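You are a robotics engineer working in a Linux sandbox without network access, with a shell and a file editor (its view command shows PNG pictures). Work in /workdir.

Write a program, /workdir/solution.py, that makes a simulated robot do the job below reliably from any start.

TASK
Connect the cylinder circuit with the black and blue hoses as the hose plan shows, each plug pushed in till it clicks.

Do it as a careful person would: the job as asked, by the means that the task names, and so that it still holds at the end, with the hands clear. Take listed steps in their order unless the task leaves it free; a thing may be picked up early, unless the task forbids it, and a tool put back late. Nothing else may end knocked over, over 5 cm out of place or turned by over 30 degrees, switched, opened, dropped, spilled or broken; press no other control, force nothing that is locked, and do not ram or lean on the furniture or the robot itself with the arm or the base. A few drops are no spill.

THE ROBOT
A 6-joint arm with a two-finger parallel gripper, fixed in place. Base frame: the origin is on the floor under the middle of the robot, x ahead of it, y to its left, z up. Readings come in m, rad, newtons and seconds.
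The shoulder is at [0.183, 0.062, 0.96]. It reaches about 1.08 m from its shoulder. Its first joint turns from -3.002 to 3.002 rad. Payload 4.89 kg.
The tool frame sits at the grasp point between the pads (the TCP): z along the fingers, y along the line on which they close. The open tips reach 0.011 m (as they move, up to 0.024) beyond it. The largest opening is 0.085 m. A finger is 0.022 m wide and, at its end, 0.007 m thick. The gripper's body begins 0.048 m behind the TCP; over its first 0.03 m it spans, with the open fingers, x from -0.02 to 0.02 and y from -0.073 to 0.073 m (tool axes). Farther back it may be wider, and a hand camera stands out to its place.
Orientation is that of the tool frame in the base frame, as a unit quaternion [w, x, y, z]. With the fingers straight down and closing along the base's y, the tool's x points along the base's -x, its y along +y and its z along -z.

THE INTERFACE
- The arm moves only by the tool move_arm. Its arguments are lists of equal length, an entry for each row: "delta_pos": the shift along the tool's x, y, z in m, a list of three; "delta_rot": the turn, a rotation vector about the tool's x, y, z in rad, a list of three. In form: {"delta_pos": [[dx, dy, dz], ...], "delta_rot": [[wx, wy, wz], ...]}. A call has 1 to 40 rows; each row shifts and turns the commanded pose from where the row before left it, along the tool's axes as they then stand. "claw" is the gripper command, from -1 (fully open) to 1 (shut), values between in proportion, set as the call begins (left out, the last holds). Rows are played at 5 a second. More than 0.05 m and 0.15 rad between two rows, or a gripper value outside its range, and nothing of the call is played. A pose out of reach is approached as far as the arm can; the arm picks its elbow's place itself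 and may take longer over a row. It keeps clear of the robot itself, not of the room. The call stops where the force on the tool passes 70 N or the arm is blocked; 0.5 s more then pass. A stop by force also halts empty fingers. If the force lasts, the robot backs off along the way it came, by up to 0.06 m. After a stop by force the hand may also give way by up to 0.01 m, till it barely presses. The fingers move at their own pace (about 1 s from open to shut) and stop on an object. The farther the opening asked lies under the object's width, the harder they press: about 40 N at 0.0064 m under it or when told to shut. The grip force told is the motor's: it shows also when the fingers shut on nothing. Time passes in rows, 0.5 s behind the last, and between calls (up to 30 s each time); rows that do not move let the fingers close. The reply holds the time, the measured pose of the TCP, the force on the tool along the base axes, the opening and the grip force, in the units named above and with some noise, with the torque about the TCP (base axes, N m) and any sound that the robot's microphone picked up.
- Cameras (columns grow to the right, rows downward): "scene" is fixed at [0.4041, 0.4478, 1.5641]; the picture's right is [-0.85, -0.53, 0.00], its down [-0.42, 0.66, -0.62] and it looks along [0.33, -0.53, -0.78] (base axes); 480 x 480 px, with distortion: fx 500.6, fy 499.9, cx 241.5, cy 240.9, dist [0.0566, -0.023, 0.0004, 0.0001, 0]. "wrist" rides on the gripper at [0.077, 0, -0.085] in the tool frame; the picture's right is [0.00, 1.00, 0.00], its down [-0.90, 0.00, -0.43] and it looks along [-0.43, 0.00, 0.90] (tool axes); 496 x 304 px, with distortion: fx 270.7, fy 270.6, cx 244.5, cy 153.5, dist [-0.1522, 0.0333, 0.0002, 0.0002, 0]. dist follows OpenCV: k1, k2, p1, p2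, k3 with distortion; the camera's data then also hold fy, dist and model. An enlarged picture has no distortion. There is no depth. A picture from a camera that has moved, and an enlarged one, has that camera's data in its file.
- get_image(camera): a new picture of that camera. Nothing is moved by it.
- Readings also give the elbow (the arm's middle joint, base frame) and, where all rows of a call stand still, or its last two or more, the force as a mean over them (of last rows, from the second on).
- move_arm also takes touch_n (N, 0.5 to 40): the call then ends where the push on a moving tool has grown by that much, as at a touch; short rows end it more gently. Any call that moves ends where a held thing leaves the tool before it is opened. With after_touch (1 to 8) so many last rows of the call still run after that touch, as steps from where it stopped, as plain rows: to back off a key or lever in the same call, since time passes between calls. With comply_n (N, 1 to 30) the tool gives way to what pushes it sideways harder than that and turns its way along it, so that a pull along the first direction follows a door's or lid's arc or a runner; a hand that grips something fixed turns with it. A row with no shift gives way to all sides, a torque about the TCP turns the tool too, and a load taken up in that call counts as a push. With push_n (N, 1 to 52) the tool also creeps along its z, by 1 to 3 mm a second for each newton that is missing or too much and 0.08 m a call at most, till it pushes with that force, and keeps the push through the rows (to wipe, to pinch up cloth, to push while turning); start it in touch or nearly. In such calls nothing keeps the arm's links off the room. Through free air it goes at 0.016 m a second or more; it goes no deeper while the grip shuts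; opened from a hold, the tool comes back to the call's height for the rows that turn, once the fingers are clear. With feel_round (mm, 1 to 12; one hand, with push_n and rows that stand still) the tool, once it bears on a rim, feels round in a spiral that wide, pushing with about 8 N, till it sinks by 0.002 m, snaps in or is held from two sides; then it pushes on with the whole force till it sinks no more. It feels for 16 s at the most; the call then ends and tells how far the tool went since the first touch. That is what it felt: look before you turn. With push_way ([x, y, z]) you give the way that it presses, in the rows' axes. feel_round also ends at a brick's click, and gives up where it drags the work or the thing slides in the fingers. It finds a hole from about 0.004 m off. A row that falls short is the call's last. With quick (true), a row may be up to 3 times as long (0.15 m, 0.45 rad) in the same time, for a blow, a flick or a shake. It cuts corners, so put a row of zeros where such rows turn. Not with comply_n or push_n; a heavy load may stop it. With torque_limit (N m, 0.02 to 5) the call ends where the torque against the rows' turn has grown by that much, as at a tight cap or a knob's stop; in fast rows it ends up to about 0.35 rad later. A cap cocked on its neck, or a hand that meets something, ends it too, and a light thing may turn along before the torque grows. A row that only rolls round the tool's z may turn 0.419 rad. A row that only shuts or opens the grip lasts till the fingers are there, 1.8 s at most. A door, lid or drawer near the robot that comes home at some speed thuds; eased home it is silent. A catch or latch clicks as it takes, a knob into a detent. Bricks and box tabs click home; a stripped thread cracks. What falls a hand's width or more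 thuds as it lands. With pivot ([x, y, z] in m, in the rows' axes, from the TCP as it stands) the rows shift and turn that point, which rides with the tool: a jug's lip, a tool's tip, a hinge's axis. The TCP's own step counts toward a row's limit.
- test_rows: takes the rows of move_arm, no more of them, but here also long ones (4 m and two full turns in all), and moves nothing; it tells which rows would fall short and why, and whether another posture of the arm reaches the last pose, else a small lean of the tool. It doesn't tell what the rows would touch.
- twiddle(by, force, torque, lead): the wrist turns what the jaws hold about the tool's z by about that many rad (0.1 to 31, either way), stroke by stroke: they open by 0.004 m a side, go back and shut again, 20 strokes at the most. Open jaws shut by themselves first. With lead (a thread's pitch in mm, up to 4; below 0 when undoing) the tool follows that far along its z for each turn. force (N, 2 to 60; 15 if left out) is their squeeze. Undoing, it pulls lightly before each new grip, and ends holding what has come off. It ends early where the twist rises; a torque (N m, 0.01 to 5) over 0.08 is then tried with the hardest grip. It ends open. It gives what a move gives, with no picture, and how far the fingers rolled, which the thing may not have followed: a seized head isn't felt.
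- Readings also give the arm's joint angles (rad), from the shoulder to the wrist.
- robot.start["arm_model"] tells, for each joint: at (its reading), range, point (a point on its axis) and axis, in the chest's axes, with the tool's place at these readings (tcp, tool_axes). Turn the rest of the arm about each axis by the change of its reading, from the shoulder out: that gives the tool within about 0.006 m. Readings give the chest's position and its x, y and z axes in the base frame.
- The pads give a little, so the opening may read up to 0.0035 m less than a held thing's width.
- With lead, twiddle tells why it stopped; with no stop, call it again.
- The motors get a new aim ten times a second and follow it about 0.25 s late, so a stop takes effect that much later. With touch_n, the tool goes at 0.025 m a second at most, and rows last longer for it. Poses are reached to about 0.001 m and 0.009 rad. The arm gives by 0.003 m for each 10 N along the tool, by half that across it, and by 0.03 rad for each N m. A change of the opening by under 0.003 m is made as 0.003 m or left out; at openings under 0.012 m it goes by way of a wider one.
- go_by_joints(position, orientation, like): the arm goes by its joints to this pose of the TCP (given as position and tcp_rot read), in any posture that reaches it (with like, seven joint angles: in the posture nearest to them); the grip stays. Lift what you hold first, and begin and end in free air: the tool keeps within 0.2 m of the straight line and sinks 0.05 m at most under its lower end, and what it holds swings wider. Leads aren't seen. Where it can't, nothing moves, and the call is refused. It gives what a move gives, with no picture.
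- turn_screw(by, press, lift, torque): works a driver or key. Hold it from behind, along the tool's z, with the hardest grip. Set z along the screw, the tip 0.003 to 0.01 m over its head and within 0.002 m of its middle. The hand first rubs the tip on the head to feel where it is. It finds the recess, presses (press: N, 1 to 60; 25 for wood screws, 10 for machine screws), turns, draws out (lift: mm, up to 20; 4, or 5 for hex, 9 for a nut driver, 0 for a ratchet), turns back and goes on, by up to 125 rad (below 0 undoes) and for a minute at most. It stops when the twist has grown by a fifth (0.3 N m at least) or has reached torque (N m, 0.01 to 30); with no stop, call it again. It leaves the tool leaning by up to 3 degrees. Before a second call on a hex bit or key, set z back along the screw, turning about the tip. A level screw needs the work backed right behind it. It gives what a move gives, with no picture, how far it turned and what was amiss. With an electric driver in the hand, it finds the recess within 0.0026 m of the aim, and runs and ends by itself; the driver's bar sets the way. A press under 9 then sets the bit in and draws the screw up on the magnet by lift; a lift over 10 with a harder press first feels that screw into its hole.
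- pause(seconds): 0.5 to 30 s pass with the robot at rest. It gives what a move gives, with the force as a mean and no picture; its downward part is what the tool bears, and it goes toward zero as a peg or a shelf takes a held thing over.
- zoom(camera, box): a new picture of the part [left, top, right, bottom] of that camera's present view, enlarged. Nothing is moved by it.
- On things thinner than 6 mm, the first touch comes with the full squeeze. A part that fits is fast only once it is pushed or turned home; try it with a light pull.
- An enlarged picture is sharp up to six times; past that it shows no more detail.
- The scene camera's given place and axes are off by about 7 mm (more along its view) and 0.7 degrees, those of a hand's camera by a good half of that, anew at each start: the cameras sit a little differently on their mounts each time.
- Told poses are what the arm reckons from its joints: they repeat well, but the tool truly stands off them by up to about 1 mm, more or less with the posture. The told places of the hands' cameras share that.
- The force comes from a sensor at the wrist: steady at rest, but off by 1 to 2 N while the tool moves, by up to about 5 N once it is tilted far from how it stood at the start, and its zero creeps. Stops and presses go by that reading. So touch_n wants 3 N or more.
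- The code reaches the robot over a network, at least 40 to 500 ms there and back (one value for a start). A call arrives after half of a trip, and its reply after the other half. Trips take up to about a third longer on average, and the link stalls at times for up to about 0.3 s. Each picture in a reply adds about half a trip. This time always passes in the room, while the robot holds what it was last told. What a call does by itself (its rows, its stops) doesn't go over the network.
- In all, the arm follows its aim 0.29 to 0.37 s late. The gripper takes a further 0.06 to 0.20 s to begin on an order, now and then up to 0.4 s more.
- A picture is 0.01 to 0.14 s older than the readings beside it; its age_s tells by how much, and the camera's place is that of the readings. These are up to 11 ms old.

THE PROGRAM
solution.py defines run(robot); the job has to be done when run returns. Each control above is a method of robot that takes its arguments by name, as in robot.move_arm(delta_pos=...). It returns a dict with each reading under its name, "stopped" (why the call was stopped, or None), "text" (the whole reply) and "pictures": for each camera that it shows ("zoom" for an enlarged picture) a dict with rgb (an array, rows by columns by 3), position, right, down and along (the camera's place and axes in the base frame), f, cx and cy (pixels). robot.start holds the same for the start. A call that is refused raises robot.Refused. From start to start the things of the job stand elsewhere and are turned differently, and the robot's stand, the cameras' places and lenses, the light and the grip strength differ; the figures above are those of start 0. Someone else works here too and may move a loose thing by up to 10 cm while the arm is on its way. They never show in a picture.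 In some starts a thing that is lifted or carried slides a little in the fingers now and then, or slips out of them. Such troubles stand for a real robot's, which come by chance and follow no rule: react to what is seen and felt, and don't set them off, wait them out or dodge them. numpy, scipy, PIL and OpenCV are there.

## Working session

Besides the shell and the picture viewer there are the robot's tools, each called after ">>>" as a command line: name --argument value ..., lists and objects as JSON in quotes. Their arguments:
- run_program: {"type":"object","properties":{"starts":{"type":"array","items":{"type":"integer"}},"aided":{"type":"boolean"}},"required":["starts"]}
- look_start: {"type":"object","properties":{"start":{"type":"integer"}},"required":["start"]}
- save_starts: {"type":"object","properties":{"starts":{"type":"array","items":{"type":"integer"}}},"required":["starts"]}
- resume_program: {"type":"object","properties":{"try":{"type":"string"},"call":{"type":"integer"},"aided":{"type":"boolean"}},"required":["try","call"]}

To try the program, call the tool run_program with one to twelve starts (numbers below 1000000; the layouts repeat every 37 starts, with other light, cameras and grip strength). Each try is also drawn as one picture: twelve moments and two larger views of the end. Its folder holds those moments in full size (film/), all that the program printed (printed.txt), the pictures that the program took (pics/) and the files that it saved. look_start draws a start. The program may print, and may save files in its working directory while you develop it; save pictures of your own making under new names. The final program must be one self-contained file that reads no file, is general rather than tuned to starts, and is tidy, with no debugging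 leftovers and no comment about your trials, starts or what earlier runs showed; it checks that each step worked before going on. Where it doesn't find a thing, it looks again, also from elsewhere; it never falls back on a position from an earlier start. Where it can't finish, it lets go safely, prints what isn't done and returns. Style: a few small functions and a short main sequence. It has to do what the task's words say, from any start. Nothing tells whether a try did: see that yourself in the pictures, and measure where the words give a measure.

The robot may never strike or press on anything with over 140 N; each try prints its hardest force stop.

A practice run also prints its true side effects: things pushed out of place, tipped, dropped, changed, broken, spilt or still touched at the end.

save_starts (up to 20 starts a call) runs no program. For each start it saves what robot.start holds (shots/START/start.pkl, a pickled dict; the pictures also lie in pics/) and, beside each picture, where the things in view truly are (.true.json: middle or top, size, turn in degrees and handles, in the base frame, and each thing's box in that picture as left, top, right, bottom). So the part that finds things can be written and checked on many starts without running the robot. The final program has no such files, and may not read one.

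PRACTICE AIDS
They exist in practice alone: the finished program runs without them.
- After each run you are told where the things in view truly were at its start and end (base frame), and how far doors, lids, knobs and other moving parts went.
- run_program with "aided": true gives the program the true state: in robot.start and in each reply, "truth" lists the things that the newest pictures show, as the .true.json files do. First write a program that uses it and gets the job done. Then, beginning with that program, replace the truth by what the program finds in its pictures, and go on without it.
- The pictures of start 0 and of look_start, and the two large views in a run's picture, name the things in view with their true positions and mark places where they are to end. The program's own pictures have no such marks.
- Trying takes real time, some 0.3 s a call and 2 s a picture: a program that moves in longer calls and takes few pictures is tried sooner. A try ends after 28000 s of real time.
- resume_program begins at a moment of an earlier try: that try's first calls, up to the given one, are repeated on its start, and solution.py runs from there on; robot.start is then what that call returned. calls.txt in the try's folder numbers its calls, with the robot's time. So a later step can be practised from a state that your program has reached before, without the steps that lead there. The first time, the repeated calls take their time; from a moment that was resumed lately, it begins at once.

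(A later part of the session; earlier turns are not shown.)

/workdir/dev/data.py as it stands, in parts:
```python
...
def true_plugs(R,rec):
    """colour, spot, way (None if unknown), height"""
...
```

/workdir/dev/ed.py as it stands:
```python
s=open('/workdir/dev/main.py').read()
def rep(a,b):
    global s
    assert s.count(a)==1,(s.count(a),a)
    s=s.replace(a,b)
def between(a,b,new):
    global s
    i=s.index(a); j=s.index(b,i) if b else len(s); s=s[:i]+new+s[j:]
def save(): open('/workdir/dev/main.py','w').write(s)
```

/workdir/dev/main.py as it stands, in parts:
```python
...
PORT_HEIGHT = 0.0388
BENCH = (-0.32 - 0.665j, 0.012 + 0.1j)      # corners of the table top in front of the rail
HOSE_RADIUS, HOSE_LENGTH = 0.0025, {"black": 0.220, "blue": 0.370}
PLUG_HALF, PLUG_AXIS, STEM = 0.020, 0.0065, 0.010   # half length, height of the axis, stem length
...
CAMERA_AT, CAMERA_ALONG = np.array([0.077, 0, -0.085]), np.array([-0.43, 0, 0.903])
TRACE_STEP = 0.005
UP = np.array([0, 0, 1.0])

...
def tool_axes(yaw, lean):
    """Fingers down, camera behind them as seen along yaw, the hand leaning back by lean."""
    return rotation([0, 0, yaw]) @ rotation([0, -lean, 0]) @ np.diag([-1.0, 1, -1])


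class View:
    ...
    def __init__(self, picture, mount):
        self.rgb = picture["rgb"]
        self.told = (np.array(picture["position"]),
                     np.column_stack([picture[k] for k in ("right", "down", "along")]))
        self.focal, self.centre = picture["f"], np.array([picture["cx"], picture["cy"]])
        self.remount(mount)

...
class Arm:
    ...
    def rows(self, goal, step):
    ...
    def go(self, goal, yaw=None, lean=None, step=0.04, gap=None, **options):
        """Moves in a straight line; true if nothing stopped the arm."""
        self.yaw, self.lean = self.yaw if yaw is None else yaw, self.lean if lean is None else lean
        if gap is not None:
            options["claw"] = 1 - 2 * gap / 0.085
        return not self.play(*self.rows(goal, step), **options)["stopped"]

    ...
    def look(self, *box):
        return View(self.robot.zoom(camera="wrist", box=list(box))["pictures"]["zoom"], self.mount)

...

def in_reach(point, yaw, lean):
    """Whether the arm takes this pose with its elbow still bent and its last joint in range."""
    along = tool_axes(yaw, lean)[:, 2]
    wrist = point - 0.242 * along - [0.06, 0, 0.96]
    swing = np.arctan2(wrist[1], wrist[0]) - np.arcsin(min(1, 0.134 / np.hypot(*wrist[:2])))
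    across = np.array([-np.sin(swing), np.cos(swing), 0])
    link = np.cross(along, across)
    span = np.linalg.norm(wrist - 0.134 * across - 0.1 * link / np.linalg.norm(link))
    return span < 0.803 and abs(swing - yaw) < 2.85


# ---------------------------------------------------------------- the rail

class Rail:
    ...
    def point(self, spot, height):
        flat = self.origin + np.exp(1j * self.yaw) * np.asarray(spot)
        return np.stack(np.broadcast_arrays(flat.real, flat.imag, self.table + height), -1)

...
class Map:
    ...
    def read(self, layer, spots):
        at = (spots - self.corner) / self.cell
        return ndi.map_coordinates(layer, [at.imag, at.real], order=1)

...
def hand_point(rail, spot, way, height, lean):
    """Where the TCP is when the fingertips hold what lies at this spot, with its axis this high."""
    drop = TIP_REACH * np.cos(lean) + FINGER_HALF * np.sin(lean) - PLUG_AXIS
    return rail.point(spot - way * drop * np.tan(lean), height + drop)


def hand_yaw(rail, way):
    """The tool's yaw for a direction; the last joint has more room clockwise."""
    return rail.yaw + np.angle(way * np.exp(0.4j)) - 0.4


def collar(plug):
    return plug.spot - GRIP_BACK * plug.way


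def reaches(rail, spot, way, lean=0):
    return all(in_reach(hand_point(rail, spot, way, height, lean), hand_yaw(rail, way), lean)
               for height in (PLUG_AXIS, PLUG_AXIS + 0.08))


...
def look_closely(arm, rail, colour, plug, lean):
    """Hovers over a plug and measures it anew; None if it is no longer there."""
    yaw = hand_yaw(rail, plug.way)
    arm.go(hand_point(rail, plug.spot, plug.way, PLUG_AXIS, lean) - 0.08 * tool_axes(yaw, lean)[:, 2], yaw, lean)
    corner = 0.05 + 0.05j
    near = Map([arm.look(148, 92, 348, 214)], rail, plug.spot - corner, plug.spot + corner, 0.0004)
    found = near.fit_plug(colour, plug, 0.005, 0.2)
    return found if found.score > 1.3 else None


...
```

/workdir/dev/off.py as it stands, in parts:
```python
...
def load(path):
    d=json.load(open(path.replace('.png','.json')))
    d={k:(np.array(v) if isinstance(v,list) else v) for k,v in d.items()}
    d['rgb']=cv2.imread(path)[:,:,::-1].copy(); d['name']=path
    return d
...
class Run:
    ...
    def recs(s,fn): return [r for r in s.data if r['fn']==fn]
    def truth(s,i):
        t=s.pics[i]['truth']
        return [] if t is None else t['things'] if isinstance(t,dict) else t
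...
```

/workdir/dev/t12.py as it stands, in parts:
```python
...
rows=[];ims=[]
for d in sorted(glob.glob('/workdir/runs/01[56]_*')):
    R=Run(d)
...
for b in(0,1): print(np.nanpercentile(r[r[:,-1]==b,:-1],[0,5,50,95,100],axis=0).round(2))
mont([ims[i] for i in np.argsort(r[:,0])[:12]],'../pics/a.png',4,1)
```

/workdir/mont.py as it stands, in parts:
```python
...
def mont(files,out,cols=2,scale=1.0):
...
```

```bash
cd /workdir; awk '/> overview @440/,/> overview @510/' runs/016_start17/log.txt | cut -c1-175 | grep -v Hose | head -100
```

```text
> overview @440 . Rail(0.9184+0.1606j,0.7385,0.0024) .
    #441 t=853.5 p=[0.7008, -0.1407, 1.1696] F=[0.09, 0.14, 0.51] gap=0.0851 g=0.0 hardest press of base, trunk or arm so far: 76 N | stops so far: 2
< overview [inf] cpu 3.7
> choose @445 Rail(0.9184+0.1606j,0.7385,0.0024) .
> look_closely @445 . Rail(0.9184+0.1606j,0.7385,0.0024) blue End(-194.9-159.4j,102deg,2.33,None) 0
    #446 t=861.9 p=[0.7232, 0.0006, 0.8423] F=[0.57, -0.03, 0.0] gap=0.0851 g=0.1 hardest press of base, trunk or arm so far: 76 N | stops so far: 2
< look_closely End(-196.4-159.1j,95deg,2.13,None)
> pick @447 . Rail(0.9184+0.1606j,0.7385,0.0024) End(-196.4-159.1j,95deg,2.13,None) 0
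> touch_down @447 . Rail(0.9184+0.1606j,0.7385,0.0024) -0.1938-0.1880j -0.0884+0.9961j 0 0.0210
    #448 t=864.0 p=[0.7257, -0.0276, 0.8227] F=[0.39, 0.07, 0.2] gap=0.0216 g=0.1 hardest press of base, trunk or arm so far: 76 N | stops so far: 2
    #449 t=867.4 p=[0.7242, -0.0278, 0.7685] F=[0.05, 0.22, 0.7] gap=0.0216 g=0.1 hardest press of base, trunk or arm so far: 76 N | stops so far: 2
    #450 t=869.5 p=[0.7253, -0.0274, 0.764] F=[-0.1, -0.2, 1.3] gap=0.0216 g=0.0 hardest press of base, trunk or arm so far: 76 N | stops so far: 2 | stopped in row 7: the for
    #451 t=870.8 p=[0.7253, -0.0273, 0.764] F=[-0.19, 0.03, 1.05] gap=0.0216 g=0.1 hardest press of base, trunk or arm so far: 76 N | stops so far: 2
< touch_down 0.0015
    #452 t=871.9 p=[0.7254, -0.0273, 0.7642] F=[0.04, 0.1, 1.16] gap=0.0136 g=0.2 hardest press of base, trunk or arm so far: 76 N | stops so far: 2
    #453 t=873.9 p=[0.7247, -0.0211, 0.7642] F=[0.27, -0.12, -0.08] gap=0.0136 g=0.3 hardest press of base, trunk or arm so far: 76 N | stops so far: 2
    #454 t=875.2 p=[0.7247, -0.0211, 0.7642] F=[0.23, -0.16, -0.03] gap=0.0115 g=37.8 hardest press of base, trunk or arm so far: 76 N | stops so far: 2
< pick 0.0015
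> carry @454 . [ 0.8641 -0.1076  0.7963] 0.0024 0.8242
    #455 t=878.7 p=[0.7242, -0.0206, 0.824] F=[0.43, -0.07, -0.35] gap=0.0115 g=37.8 hardest press of base, trunk or arm so far: 76 N | stops so far: 2
    #456 t=886.5 p=[0.8638, -0.1076, 0.8242] F=[-0.16, 0.31, -0.26] gap=0.0115 g=38.5 hardest press of base, trunk or arm so far: 76 N | stops so far: 2
    #457 t=888.7 p=[0.8647, -0.1075, 0.7964] F=[0.54, 0.68, 0.38] gap=0.0115 g=38.0 hardest press of base, trunk or arm so far: 76 N | stops so far: 2
< carry True
> push_home @458 . Rail(0.9184+0.1606j,0.7385,0.0024) valve 2 0.0015
    #459 t=890.4 p=[0.8714, -0.1078, 0.7961] F=[-0.13, 0.39, 0.2] gap=0.0115 g=37.7 hardest press of base, trunk or arm so far: 76 N | stops so far: 2
    #460 t=891.8 p=[0.8734, -0.1072, 0.7958] F=[-0.4, 0.0, -0.08] gap=0.0115 g=37.5 hardest press of base, trunk or arm so far: 76 N | stops so far: 2
    #461 t=893.1 p=[0.8746, -0.108, 0.7958] F=[-0.07, 0.27, 0.01] gap=0.0115 g=38.0 hardest press of base, trunk or arm so far: 76 N | stops so far: 2
    #462 t=894.4 p=[0.8752, -0.1079, 0.7962] F=[-2.95, -0.32, 0.38] gap=0.0115 g=38.4 hardest press of base, trunk or arm so far: 76 N | stops so far: 2
    #463 t=895.7 p=[0.8761, -0.108, 0.7963] F=[-5.1, -1.03, 0.24] gap=0.0115 g=37.8 hardest press of base, trunk or arm so far: 76 N | stops so far: 2
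    #464 t=897.0 p=[0.8768, -0.1078, 0.7964] F=[-7.18, -1.42, 0.74] gap=0.0115 g=37.7 hardest press of base, trunk or arm so far: 76 N | stops so far: 2
    #465 t=898.3 p=[0.8772, -0.1079, 0.7964] F=[-11.97, -0.26, 1.91] gap=0.0115 g=37.7 hardest press of base, trunk or arm so far: 76 N | stops so far: 2
    #466 t=899.6 p=[0.8772, -0.1079, 0.7965] F=[-16.9, -0.25, 2.58] gap=0.0115 g=38.0 hardest press of base, trunk or arm so far: 76 N | stops so far: 2
    #467 t=901.0 p=[0.8773, -0.1078, 0.7966] F=[-21.52, -0.57, 3.52] gap=0.0115 g=37.7 hardest press of base, trunk or arm so far: 76 N | stops so far: 2
    #468 t=902.3 p=[0.878, -0.1083, 0.7962] F=[-26.48, 0.19, 5.03] gap=0.0115 g=37.7 hardest press of base, trunk or arm so far: 76 N | stops so far: 2
    #469 t=903.6 p=[0.8784, -0.1083, 0.7959] F=[-28.95, 0.17, 5.09] gap=0.0115 g=38.3 hardest press of base, trunk or arm so far: 76 N | stops so far: 2
    #470 t=904.9 p=[0.879, -0.108, 0.7952] F=[-30.93, -0.69, 4.78] gap=0.0115 g=37.7 hardest press of base, trunk or arm so far: 76 N | stops so far: 2
    #471 t=906.2 p=[0.8799, -0.1081, 0.7948] F=[-35.29, 0.34, 4.18] gap=0.0115 g=38.0 hardest press of base, trunk or arm so far: 76 N | stops so far: 2
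    #472 t=908.6 p=[0.8793, -0.1081, 0.794] F=[1.72, -0.87, -5.12] gap=0.0115 g=38.3 hardest press of base, trunk or arm so far: 76 N | stops so far: 2
    #473 t=910.9 p=[0.8641, -0.1071, 0.7988] F=[-0.09, -0.28, -0.01] gap=0.0115 g=37.7 hardest press of base, trunk or arm so far: 76 N | stops so far: 2
< push_home False
> carry @473 . [ 0.7247 -0.0211  0.7672] 1.6617 0.8242
    #474 t=913.0 p=[0.8642, -0.1071, 0.8234] F=[0.22, 0.39, -0.92] gap=0.0115 g=37.5 hardest press of base, trunk or arm so far: 76 N | stops so far: 2
    #475 t=920.8 p=[0.7246, -0.0201, 0.8248] F=[0.16, 0.49, -0.22] gap=0.0115 g=37.4 hardest press of base, trunk or arm so far: 76 N | stops so far: 2
    #476 t=924.2 p=[0.7247, -0.0212, 0.7675] F=[0.54, 0.62, 0.33] gap=0.0115 g=38.0 hardest press of base, trunk or arm so far: 76 N | stops so far: 2
< carry True
> let_go @476 .
    #477 t=925.3 p=[0.7247, -0.0212, 0.7675] F=[0.62, 0.64, 0.52] gap=0.0211 g=0.1 hardest press of base, trunk or arm so far: 76 N | stops so far: 2
    #478 t=927.2 p=[0.7251, -0.0214, 0.8474] F=[0.0, 0.07, -0.12] gap=0.0211 g=0.1 hardest press of base, trunk or arm so far: 76 N | stops so far: 2
< let_go None
< plug_in False
> overview @478 . Rail(0.9184+0.1606j,0.7385,0.0024) .
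    #479 t=931.0 p=[0.7015, -0.1418, 1.1688] F=[0.29, 0.5, 0.94] gap=0.0848 g=0.1 hardest press of base, trunk or arm so far: 76 N | stops so far: 2
< overview [inf] cpu 4.0
> choose @483 Rail(0.9184+0.1606j,0.7385,0.0024) .
> look_closely @483 . Rail(0.9184+0.1606j,0.7385,0.0024) blue End(-195.4-151.7j,96deg,2.33,None) 0
    #484 t=939.5 p=[0.723, 0.0101, 0.8433] F=[0.66, 0.35, 0.16] gap=0.0848 g=0.0 hardest press of base, trunk or arm so far: 76 N | stops so far: 2
< look_closely End(-197.0-151.2j,92deg,2.20,None)
> pick @485 . Rail(0.9184+0.1606j,0.7385,0.0024) End(-197.0-151.2j,92deg,2.20,None) 0
> touch_down @485 . Rail(0.9184+0.1606j,0.7385,0.0024) -0.1957-0.1802j -0.0435+0.9991j 0 0.0210
    #486 t=941.0 p=[0.7231, -0.021, 0.8231] F=[0.81, -0.08, 0.22] gap=0.0211 g=0.0 hardest press of base, trunk or arm so far: 76 N | stops so far: 2
    #487 t=944.3 p=[0.7232, -0.0197, 0.7681] F=[0.82, 0.0, 0.16] gap=0.0211 g=0.1 hardest press of base, trunk or arm so far: 76 N | stops so far: 2
    #488 t=946.5 p=[0.7235, -0.0199, 0.7638] F=[0.6, -0.3, 0.6] gap=0.0211 g=0.0 hardest press of base, trunk or arm so far: 76 N | stops so far: 2 | stopped in row 8: the for
    #489 t=947.8 p=[0.7235, -0.0198, 0.7638] F=[0.3, -0.19, 0.47] gap=0.0211 g=0.1 hardest press of base, trunk or arm so far: 76 N | stops so far: 2
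< touch_down 0.0013
    #490 t=949.0 p=[0.7235, -0.0199, 0.764] F=[0.01, -0.1, 0.76] gap=0.0136 g=0.3 hardest press of base, trunk or arm so far: 76 N | stops so far: 2
    #491 t=950.9 p=[0.7228, -0.0134, 0.7643] F=[0.63, -0.61, 0.42] gap=0.0131 g=0.0 hardest press of base, trunk or arm so far: 76 N | stops so far: 2
    #492 t=952.2 p=[0.7228, -0.0134, 0.7643] F=[0.61, -0.57, 0.39] gap=0.0115 g=38.0 hardest press of base, trunk or arm so far: 76 N | stops so far: 2
< pick 0.0013
> carry @492 . [ 0.8641 -0.1076  0.7961] 0.0024 0.8243
    #493 t=955.7 p=[0.7235, -0.0132, 0.8241] F=[-0.04, 0.21, -0.99] gap=0.0115 g=37.7 hardest press of base, trunk or arm so far: 76 N | stops so far: 2
    #494 t=963.6 p=[0.8638, -0.1068, 0.825] F=[0.18, 0.33, -0.56] gap=0.0115 g=37.9 hardest press of base, trunk or arm so far: 76 N | stops so far: 2
    #495 t=965.9 p=[0.8642, -0.1088, 0.7954] F=[0.59, 0.16, 0.36] gap=0.0115 g=37.4 hardest press of base, trunk or arm so far: 76 N | stops so far: 2
< carry True
> push_home @496 . Rail(0.9184+0.1606j,0.7385,0.0024) valve 2 0.0013
    #497 t=967.6 p=[0.8717, -0.107, 0.7961] F=[-0.31, 0.68, -0.55] gap=0.0115 g=37.9 hardest press of base, trunk or arm so far: 76 N | stops so far: 2
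    #498 t=968.9 p=[0.8732, -0.1078, 0.7964] F=[-0.08, 0.71, -0.97] gap=0.0115 g=38.5 hardest press of base, trunk or arm so far: 76 N | stops so far: 2
    #499 t=970.2 p=[0.8748, -0.1079, 0.7967] F=[-1.61, -1.36, 0.03] gap=0.0115 g=38.4 hardest press of base, trunk or arm so far: 76 N | stops so far: 2
    #500 t=971.5 p=[0.8757, -0.1078, 0.7966] F=[-3.23, -1.36, 0.54] gap=0.0115 g=38.5 hardest press of base, trunk or arm so far: 76 N | stops so far: 2
    #501 t=972.8 p=[0.8762, -0.1078, 0.7966] F=[-4.89, -1.26, 0.65] gap=0.0115 g=38.1 hardest press of base, trunk or arm so far: 76 N | stops so far: 2
    #502 t=974.2 p=[0.8769, -0.1079, 0.7966] F=[-7.66, -2.04, 0.31] gap=0.0115 g=37.3 hardest press of base, trunk or arm so far: 76 N | stops so far: 2
    #503 t=975.5 p=[0.8771, -0.1079, 0.7966] F=[-14.26, -2.22, 2.99] gap=0.0115 g=37.9 hardest press of base, trunk or arm so far: 76 N | stops so far: 2
    #504 t=976.8 p=[0.8773, -0.108, 0.7966] F=[-17.96, -1.04, 3.84] gap=0.0115 g=38.2 hardest press of base, trunk or arm so far: 76 N | stops so far: 2
    #505 t=978.1 p=[0.8783, -0.1079, 0.7957] F=[-19.84, -0.86, 3.13] gap=0.0115 g=38.0 hardest press of base, trunk or arm so far: 76 N | stops so far: 2
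    #506 t=979.4 p=[0.8787, -0.1078, 0.7952] F=[-22.23, -1.42, 3.51] gap=0.012 g=37.4 hardest press of base, trunk or arm so far: 76 N | stops so far: 2
    #507 t=980.7 p=[0.8793, -0.1079, 0.7953] F=[-26.61, -0.22, 2.89] gap=0.0115 g=37.8 hardest press of base, trunk or arm so far: 76 N | stops so far: 2
    #508 t=982.1 p=[0.88, -0.1081, 0.7948] F=[-29.21, -0.73, 2.86] gap=0.0115 g=37.6 hardest press of base, trunk or arm so far: 76 N | stops so far: 2
    #509 t=983.4 p=[0.884, -0.108, 0.7933] F=[-21.28, -1.29, -0.54] gap=0.0115 g=37.9 heard: snap | hardest press of base, trunk or arm so far: 76 N | stops so far: 2
    #510 t=985.1 p=[0.8838, -0.1079, 0.7931] F=[-1.05, -2.66, -5.8] gap=0.0115 g=37.7 hardest press of base, trunk or arm so far: 76 N | stops so far: 2
< push_home True
> let_go @510 .
    #511 t=986.6 p=[0.8839, -0.1079, 0.7932] F=[-0.11, -0.43, -0.31] gap=0.0211 g=0.1 hardest press of base, trunk or arm so far: 76 N | stops so far: 2
    #512 t=988.5 p=[0.8838, -0.1073, 0.876] F=[-0.21, 0.29, -0.39] gap=0.0211 g=0.1 hardest press of base, trunk or arm so far: 76 N | stops so far: 2
< let_go None
< plug_in True
> overview @512 . Rail(0.9184+0.1606j,0.7385,0.0024) .
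    #513 t=991.5 p=[0.701, -0.1399, 1.1696] F=[-0.2, 0.21, 0.42] gap=0.0851 g=0.0 hardest press of base, trunk or arm so far: 76 N | stops so far: 2
< overview [28.9559] cpu 3.6
> choose @517 Rail(0.9184+0.1606j,0.7385,0.0024) .
> look_closely @517 . Rail(0.9184+0.1606j,0.7385,0.0024) blue End(-132.7-554.4j,-61deg,2.15,None) 0
    #518 t=999.2 p=[0.7869, -0.3926, 0.8409] F=[0.93, 0.36, 0.1] gap=0.0851 g=0.1 hardest press of base, trunk or arm so far: 76 N | stops so far: 2
```

```bash
cd /workdir; grep -c "hardest press" runs/01[56]_*/log.txt; grep -n -m1 -B8 -A3 "hardest press" runs/016_start17/log.txt | cut -c1-230;  grep -n -m1 -B8 -A3 "stops so far: 2" runs/016_start17/log.txt | cut -c1-230; grep -o "hardest press[^|]*" runs/016_start17/log.txt | uniq -c; ls runs/016_start17; cat runs/016_start17/printed.txt
```

```text
runs/015_start0/log.txt:0
runs/015_start28/log.txt:0
runs/015_start32/log.txt:0
runs/015_start5/log.txt:0
runs/016_start17/log.txt:235
runs/016_start25/log.txt:0
runs/016_start26/log.txt:0
runs/016_start31/log.txt:0
runs/016_start37/log.txt:0
runs/016_start69/log.txt:0
437-    #246 t=467.7 p=[0.8105, -0.3105, 0.8233] F=[-0.22, -0.19, 0.22] gap=0.0208 g=0.1 
438-    #247 t=471.0 p=[0.8089, -0.3097, 0.7688] F=[-0.6, 0.41, 0.55] gap=0.0208 g=0.0 
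439-    #248 t=473.1 p=[0.8091, -0.3095, 0.7639] F=[-0.3, 0.1, 0.6] gap=0.0208 g=0.1 stopped in row 8: the force on the tool changed by as much as was asked; the commanded pose now lies on the ro
440-    #249 t=474.5 p=[0.8091, -0.3096, 0.7639] F=[-0.3, 0.06, 0.7] gap=0.0208 g=0.0 
441-< touch_down 0.0014
442-    #250 t=475.8 p=[0.8091, -0.3096, 0.7641] F=[-0.51, -0.12, 1.03] gap=0.0147 g=37.8 
443-> carry @250 . [ 0.8047 -0.4546  0.7675] 1.5539 0.8091
444-    #251 t=478.7 p=[0.8091, -0.3091, 0.8087] F=[-0.84, 0.69, 0.2] gap=0.0147 g=37.8 
445:    #252 t=485.1 p=[0.8082, -0.4064, 0.8082] F=[0.3, -0.3, 0.5] gap=0.0147 g=37.8 the forearm leant on something, up to 74 N | hardest press of base, trunk or arm so far: 72 N | stops so far: 
446-< carry False
447-> let_go @252 .
448-    #253 t=486.8 p=[0.8083, -0.4065, 0.8084] F=[-0.33, -0.03, 0.79] gap=0.0211 g=0.0 hardest press of base, trunk or arm so far: 72 N | stops so far: 1
601-    #342 t=658.0 p=[0.814, -0.3547, 0.764] F=[0.06, -0.09, 0.42] gap=0.0211 g=0.0 hardest press of base, trunk or arm so far: 72 N | stops so far: 1
602-< touch_down 0.0013
603-    #343 t=659.5 p=[0.814, -0.3548, 0.7641] F=[-0.19, 0.0, 0.81] gap=0.0032 g=37.8 hardest press of base, trunk or arm so far: 72 N | stops so far: 1
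604-> carry @343 . [ 0.783  -0.4419  0.7675] 1.7482 0.8091
605-    #344 t=662.4 p=[0.814, -0.3546, 0.8087] F=[0.38, 0.45, -0.83] gap=0.0032 g=37.7 hardest press of base, trunk or arm so far: 72 N | stops so far: 1
606-    #345 t=667.4 p=[0.7917, -0.4091, 0.8086] F=[0.0, -0.1, -0.7] gap=0.0032 g=37.6 the forearm leant on something, up to 77 N | hardest press of base, trunk or arm so far: 76 N | stops so far: 
607-< carry False
608-> let_go @345 .
609:    #346 t=668.7 p=[0.7917, -0.409, 0.8086] F=[0.16, 0.03, 0.6] gap=0.0211 g=0.0 hardest press of base, trunk or arm so far: 76 N | stops so far: 2
610-    #347 t=670.6 p=[0.7916, -0.4088, 0.889] F=[-0.16, -0.06, 0.27] gap=0.0211 g=0.0 hardest press of base, trunk or arm so far: 76 N | stops so far: 2
611-< let_go None
612-< shift_hose None
     73 hardest press of base, trunk or arm so far: 72 N 
    162 hardest press of base, trunk or arm so far: 76 N 
calls.txt
data.pkl
film
film.png
log.txt
pics
printed.txt
solution.py
filled 10
```

```bash
cd /workdir; grep -l "leant" runs/*/log.txt runs/*/printed.txt runs/*/calls.txt 2>/dev/null; sed -n 250,254p runs/016_start17/calls.txt | cut -c1-300; ls runs/016_start17/film; grep -n -B14 "#252 " runs/016_start17/log.txt | grep '>' | cut -c1-200; grep -n -B14 "#345 " runs/016_start17/log.txt | grep '>' | cut -c1-200; ls; python3 - <<'E'
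import pickle
s=pickle.load(open('/workdir/shots/17/start.pkl','rb')); print(s['arm_model'])
E
```

```text
runs/016_start17/log.txt
250 475.8 s move_arm
251 478.7 s move_arm
252 485.1 s move_arm
253 486.8 s move_arm
254 488.7 s move_arm
00_0s.png
01_36s.png
02_71s.png
03_114s.png
04_171s.png
05_243s.png
06_335s.png
07_468s.png
08_657s.png
09_767s.png
10_900s.png
11_1047s.png
432-> free_plug @245 . Rail(0.9184+0.1606j,0.7385,0.0024) Hose(blue,End(-110.4-470.5j,-85deg,2.23,None),End(-104.5-58.4j,86deg,2.27,None),4.7) P1 . .
433-> plan_shift @245 Rail(0.9184+0.1606j,0.7385,0.0024) Hose(blue,End(-110.4-470.5j,-85deg,2.23,None),End(-104.5-58.4j,86deg,2.27,None),4.7) P1 [., .] . .
435-> shift_hose @245 . Rail(0.9184+0.1606j,0.7385,0.0024) [-0.1105-0.4695j, -0.0809+0.9967j] [-0.1152-0.6149j, 0.0193+0.9998j]
436-> touch_down @245 . Rail(0.9184+0.1606j,0.7385,0.0024) -0.1105-0.4695j -0.0809+0.9967j 0 0.0210
443-> carry @250 . [ 0.8047 -0.4546  0.7675] 1.5539 0.8091
593-> free_plug @338 . Rail(0.9184+0.1606j,0.7385,0.0024) Hose(blue,End(-108.1-575.2j,-94deg,2.20,None),End(-72.4-164.5j,80deg,2.17,None),2.0) valve 4 . .
594-> plan_shift @338 Rail(0.9184+0.1606j,0.7385,0.0024) Hose(blue,End(-108.1-575.2j,-94deg,2.20,None),End(-72.4-164.5j,80deg,2.17,None),2.0) valve 4 [., .] . .
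596-> shift_hose @338 . Rail(0.9184+0.1606j,0.7385,0.0024) [-0.1060-0.5153j, 0.0506+0.9987j] [-0.1368-0.6021j, -0.1742+0.9847j]
597-> touch_down @338 . Rail(0.9184+0.1606j,0.7385,0.0024) -0.1060-0.5153j 0.0506+0.9987j 0 0.0210
604-> carry @343 . [ 0.783  -0.4419  0.7675] 1.7482 0.8091
__pycache__
build.sh
dev
mont.py
pics
runs
shots
solution.py
start0
{'at': [-0.75084, -0.17925, 0.0, 1.9422, 1.76313, 1.57132, -0.75102], 'range': [[-2.96706, 2.96706], [-1.65806, 1.95477], [0.0, 0.0], [0.03491, 2.86234], [-1.15192, 4.76475], [-2.96706, 2.96706], [-3.05433, 3.05433]], 'point': [[0.06, 0.0, 0.0], [0.1542, 0.1009, 0.0], [0.1542, 0.1009, 0.0], [0.0094, 0.0568, 0.4182], [0.2907, -0.2057, 0.3433], [0.3773, -0.1129, 0.3433], [0.4504, -0.1811, 0.2434]], 'axis': [[0.0, 0.0, 1.0], [0.6823, 0.7311, 0.0], [0.0, 0.0, 0.0], [0.6823, 0.7311, 0.0], [-0.6823, -0.7311, 0.0], [-0.7311, 0.6823, -0.0001], [-0.0003, -0.0005, -1.0]], 'slides': [False, False, False, False, False, False, False], 'tcp': [0.4504, -0.1812, 0.1013], 'tool_axes': [[-1.0, -0.0001, 0.0003], [-0.0001, 1.0, -0.0005], [-0.0003, -0.0005, -1.0]]}
```

View /workdir/runs/016_start17/film.png

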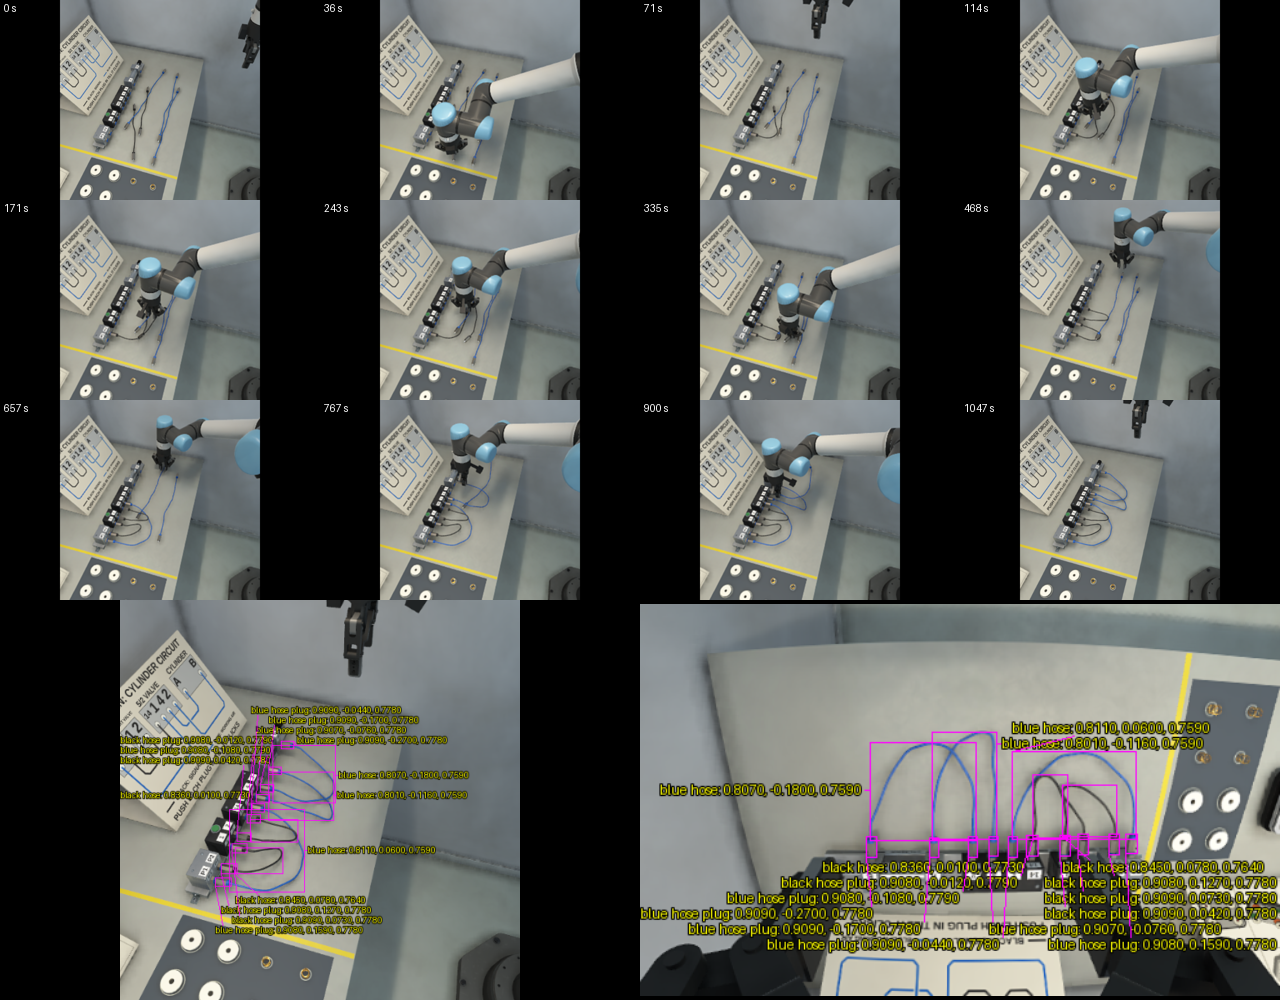

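```bash
cd /workdir; ls shots | wc -l; ls shots/17 shots/17/pics; python3 - <<'E'
import cv2,glob,numpy as np
ims=[]
for k in range(37):
    im=cv2.resize(cv2.imread(glob.glob(f'shots/{k}/pics/*scene.png')[0]),(240,240),interpolation=cv2.INTER_AREA); cv2.putText(im,str(k),(5,22),0,0.8,(0,0,255),2); ims.append(im)
ims+=[ims[0]*0]*3
cv2.imwrite('pics/a.png',np.vstack([np.hstack(ims[i:i+8]) for i in range(0,40,8)]))
E
```

```text
37
shots/17:
pics
start.pkl

shots/17/pics:
000_scene.json
000_scene.png
000_scene.true.json
000_wrist.json
000_wrist.png
000_wrist.true.json
```

View /workdir/pics/a.png

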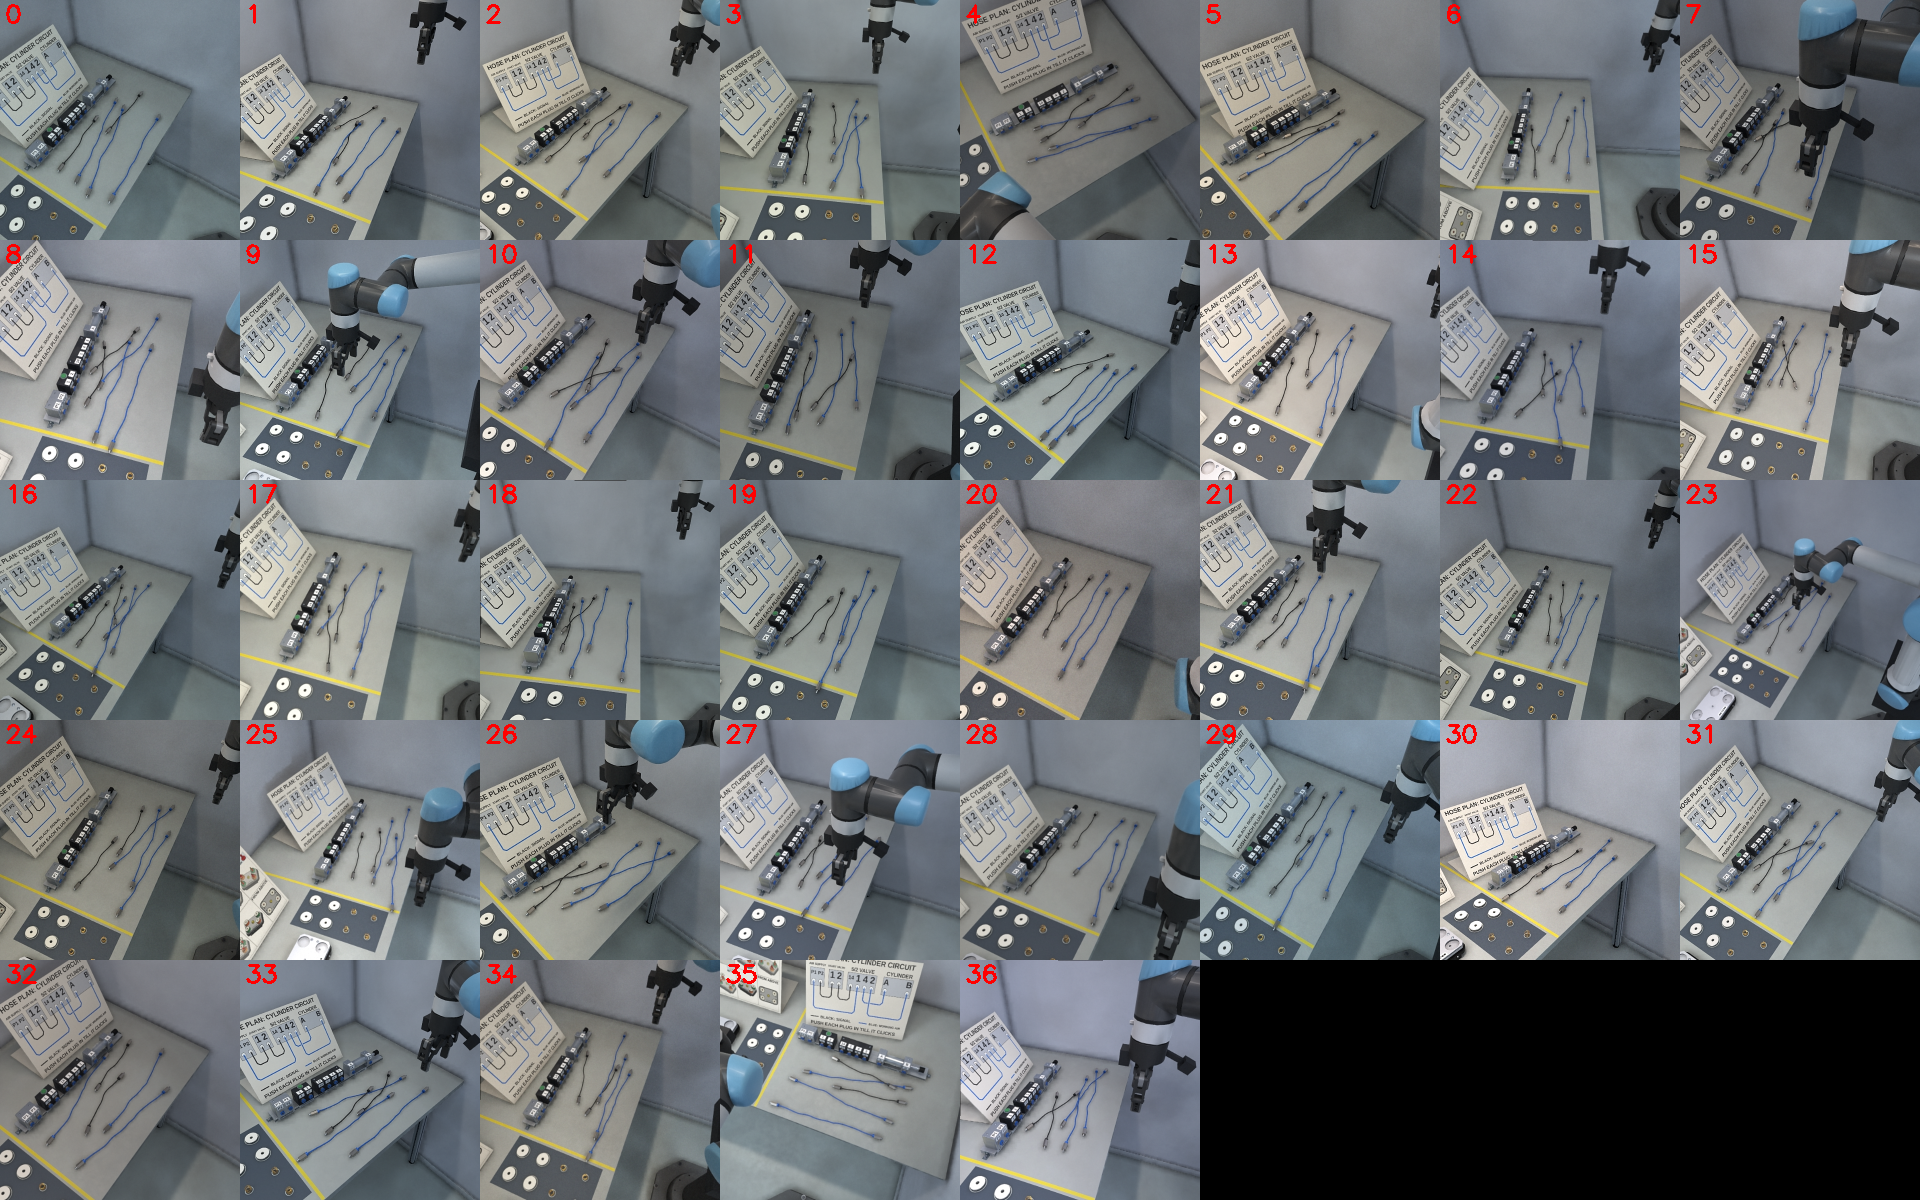

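```bash
cd /workdir; cat > dev/t13.py <<'E'
import re,glob,numpy as np
for f in sorted(glob.glob('/workdir/runs/01[3-6]_*/log.txt')):
    t=open(f).read(); m=re.search(r'Rail\(([^,]*),',t)
    if not m: continue
    o=complex(m[1]); best=[]
    for l in t.split('\n'):
        m=re.search(r'#(\d+) .* p=\[(.*?)\]',l)
        if m:
            p=np.array(eval(m[2])); w=complex(p[0]-0.06,p[1]); sw=np.angle(w)-np.arcsin(0.134/abs(w)); e=np.exp(1j*sw)
            h=complex(*p[:2])-0.1*e-0.134j*e
            best.append((round(o.imag-(h-0.05j*e).imag+0.04*abs(e.imag),3),round(o.imag-h.imag,3),round(o.imag-p[1],3),m[1],'LEANT' if 'leant' in l else ''))
    print(f.split('/')[-2],o,sorted(best)[-2:],[b for b in best if b[-1]])
E
python3 dev/t13.py | sed 's/np.float64//g'; python3 - <<'E'
import json,glob,numpy as np
for k in range(0,37):
    T=json.load(open(f'/workdir/shots/{k}/pics/000_scene.true.json')); T=T['things'] if isinstance(T,dict) else T
    if k==0: print([t['name'] for t in T])
E
```

```text
014_start0 (0.8691+0.2085j) [((0.652), (0.588), (0.56), '89', ''), ((0.652), (0.588), (0.56), '90', '')] []
014_start9 (0.7683+0.1109j) [((0.585), (0.523), (0.521), '256', ''), ((0.599), (0.537), (0.54), '248', '')] []
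015_start0 (0.869+0.2087j) [((0.517), (0.454), (0.384), '191', ''), ((0.517), (0.454), (0.384), '192', '')] []
015_start28 (0.9182+0.061j) [((0.614), (0.55), (0.524), '327', ''), ((0.632), (0.569), (0.546), '318', '')] []
015_start32 (0.9189+0.0601j) [((0.447), (0.384), (0.312), '112', ''), ((0.466), (0.403), (0.33), '10', '')] []
015_start5 (0.9178+0.0605j) [((0.607), (0.543), (0.511), '384', ''), ((0.609), (0.545), (0.513), '390', '')] []
016_start17 (0.9184+0.1606j) [((0.677), (0.612), (0.57), '346', ''), ((0.677), (0.613), (0.57), '345', 'LEANT')] [((0.676), (0.612), (0.567), '252', 'LEANT'), ((0.677), (0.613), (0.57), '345', 'LEANT')]
016_start25 (0.9197+0.0087j) [((0.625), (0.562), (0.549), '346', ''), ((0.637), (0.574), (0.563), '339', '')] []
016_start26 (0.7686+0.1613j) [((0.636), (0.573), (0.566), '410', ''), ((0.65), (0.588), (0.585), '402', '')] []
016_start31 (0.9189+0.1598j) [((0.668), (0.605), (0.584), '340', ''), ((0.668), (0.605), (0.584), '341', '')] []
016_start37 (0.8684+0.2102j) [((0.604), (0.54), (0.474), '315', ''), ((0.604), (0.54), (0.474), '316', '')] []
016_start69 (0.9196+0.0593j) [((0.649), (0.585), (0.558), '366', ''), ((0.666), (0.602), (0.577), '358', '')] []
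['black hose', 'black hose plug', 'black hose plug', 'black hose', 'black hose plug', 'black hose plug', 'blue hose', 'blue hose plug', 'blue hose plug', 'blue hose', 'blue hose plug', 'blue hose plug', 'blue hose', 'blue hose plug', 'blue hose plug']
```

```bash
cd /workdir/dev; cat > e3.py <<'E'
from ed import *
between('def in_reach','# ---------------------------------------------------------------- the rail','''def in_reach(point, yaw, lean, wall):
    """Whether the arm takes this pose with a bent elbow, its last joint in range and left of y = wall."""
    axes = tool_axes(yaw, lean)
    wrist = point - 0.242 * axes[:, 2] - FIRST_JOINT
    swing = np.arctan2(wrist[1], wrist[0]) - np.arcsin(min(1, 0.134 / np.hypot(*wrist[:2])))
    across = np.array([-np.sin(swing), np.cos(swing), 0])
    link = np.cross(axes[:, 2], across)
    forearm = wrist - 0.134 * across - 0.1 * link / np.linalg.norm(link)
    rightmost = min(forearm[1] - 0.065, (point + axes @ CAMERA_AT)[1] - 0.03, point[1] - 0.08)
    return np.linalg.norm(forearm) < 0.803 and abs(swing - yaw) < 2.85 and rightmost > wall


''')
rep('TRACE_STEP = 0.005\n','FIRST_JOINT = np.array([0.06, 0, 0.96])\nTRACE_STEP = 0.005\n')
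rep('''    return all(in_reach(hand_point(rail, spot, way, height, lean), hand_yaw(rail, way), lean)
''','''    wall = rail.point(BENCH[0] + 0.01j, 0)[1]
    return all(in_reach(hand_point(rail, spot, way, height, lean), hand_yaw(rail, way), lean, wall)
''')
rep('# corners of the table top in front of the rail','# corners of the table top in front of the rail; a wall is on its right')
rep("arm.go(hand_point(rail, plug.spot, plug.way, PLUG_AXIS, lean) - 0.08","arm.go(hand_point(rail, collar(plug), plug.way, PLUG_AXIS, lean) - 0.08")
rep("arm.look(148, 92, 348, 214)","arm.look(148, 76, 348, 198)")
save()
E
python3 e3.py
cat > t14.py <<'E'
from data import *
import re
ims=[]; rows=[]
for d in sorted(glob.glob('/workdir/runs/01[56]_*')):
    R=Run(d); L=open(d+'/log.txt').read()
    for rec in R.recs('push_home'):
        blk=L.split(f"> push_home @{rec['call']} ")[1].split('< push_home')[0]
        F=np.array([eval(x) for x in re.findall(r'F=(\[.*?\])',blk)]); P=np.array([eval(x) for x in re.findall(r'p=(\[.*?\])',blk)]); j=F[:,0].argmin()
        i=next(i for i,p in enumerate(R.pics) if p['call']==rec['call']); rail=S.Rail(rec['rail']); port=rec['args'][2]
        T=true_plugs(R,dict(rail=rec['rail'],views=[i])); tp=np.array(R.pics[i]['position'])
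        th=[t for t in R.truth(i) if t['name'].endswith('plug')]; t=min(th,key=lambda t:np.linalg.norm(t['centre']-P[0]-[0.018,0,-0.017]))
        prev=re.findall(r'p=(\[.*?\])',L.split(f"> push_home @{rec['call']} ")[0])[-1]; pp=np.array(eval(prev))
        rows.append((-F[j,0],F[j,1],F[j,2],rec['args'][3]*1000,*((np.array(t['centre'])-pp)*1000),t['centre'][2]*1000-778.8,(rail.table-0.74)*1000))
        im=cv2.imdecode(R.pics[i]['png'],1)[:,:,::-1].copy(); cv2.putText(im,f"{d[-7:]} {port} {-F[j,0]:.0f} {F[j,2]:.0f}",(5,25),0,0.7,(0,0,255),2); ims.append(im)
r=np.array(rows); o=np.argsort(-r[:,0]); print('peak fy fz rise dx dy dz zerr tableerr'); print(r[o[:14]].round(1)); print(np.percentile(r,[5,50,95],axis=0).round(1))
mont([ims[i] for i in [*o[:5],*o[-5:]]],'../pics/a.png',5,0.7)
E
python3 t14.py
```

```text
peak fy fz rise dx dy dz zerr tableerr
[[ 35.3   0.3   4.2   1.5  25.3   0.5 -15.4   2.2  -1.5]
 [ 29.2  -0.7   2.9   1.3  24.8  -0.2 -15.4   1.2  -1.5]
 [ 24.5  -2.    0.3   1.4  25.4   0.6 -17.6   0.2  -1.2]
 [ 22.1   3.7   1.8   1.1  25.   -0.2 -17.3   0.2  -0.7]
 [ 20.6  -0.8  -0.7  -0.   26.9  -1.  -17.7   0.2   0.2]
 [ 20.3  -1.8  -0.2   1.1  25.8   0.1 -17.5   0.2  -1.2]
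 [ 20.   -0.6  -0.8  -0.1  25.7   0.  -17.2   0.2   0.2]
 [ 20.    0.5   1.2   0.1  24.9  -0.3 -17.8   0.2   0.2]
 [ 19.9   1.4   2.3   1.5  25.2  -0.3 -17.5   0.2  -1.6]
 [ 19.9  -0.6   1.4  -0.1  25.3   0.5 -17.7   0.2   0.2]
 [ 19.8   3.6  -0.6   1.   25.6   0.1 -18.    0.2  -0.7]
 [ 19.8   0.4   1.2   0.8  24.2  -0.2 -18.1  -0.8  -0.1]
 [ 19.8   1.   -0.3   0.9  25.9  -0.8 -17.3   0.2  -0.9]
 [ 19.8   3.6   0.9   0.8  24.8   0.4 -17.4   0.2  -0.7]]
[[ 17.1  -2.2  -0.2  -0.1  24.2  -0.8 -18.9  -0.8  -2.3]
 [ 18.9  -0.3   1.4   1.1  25.    0.1 -17.7   0.2  -0.9]
 [ 20.5   3.1   2.4   1.5  26.1   0.6 -15.9   0.9   0.2]]
```

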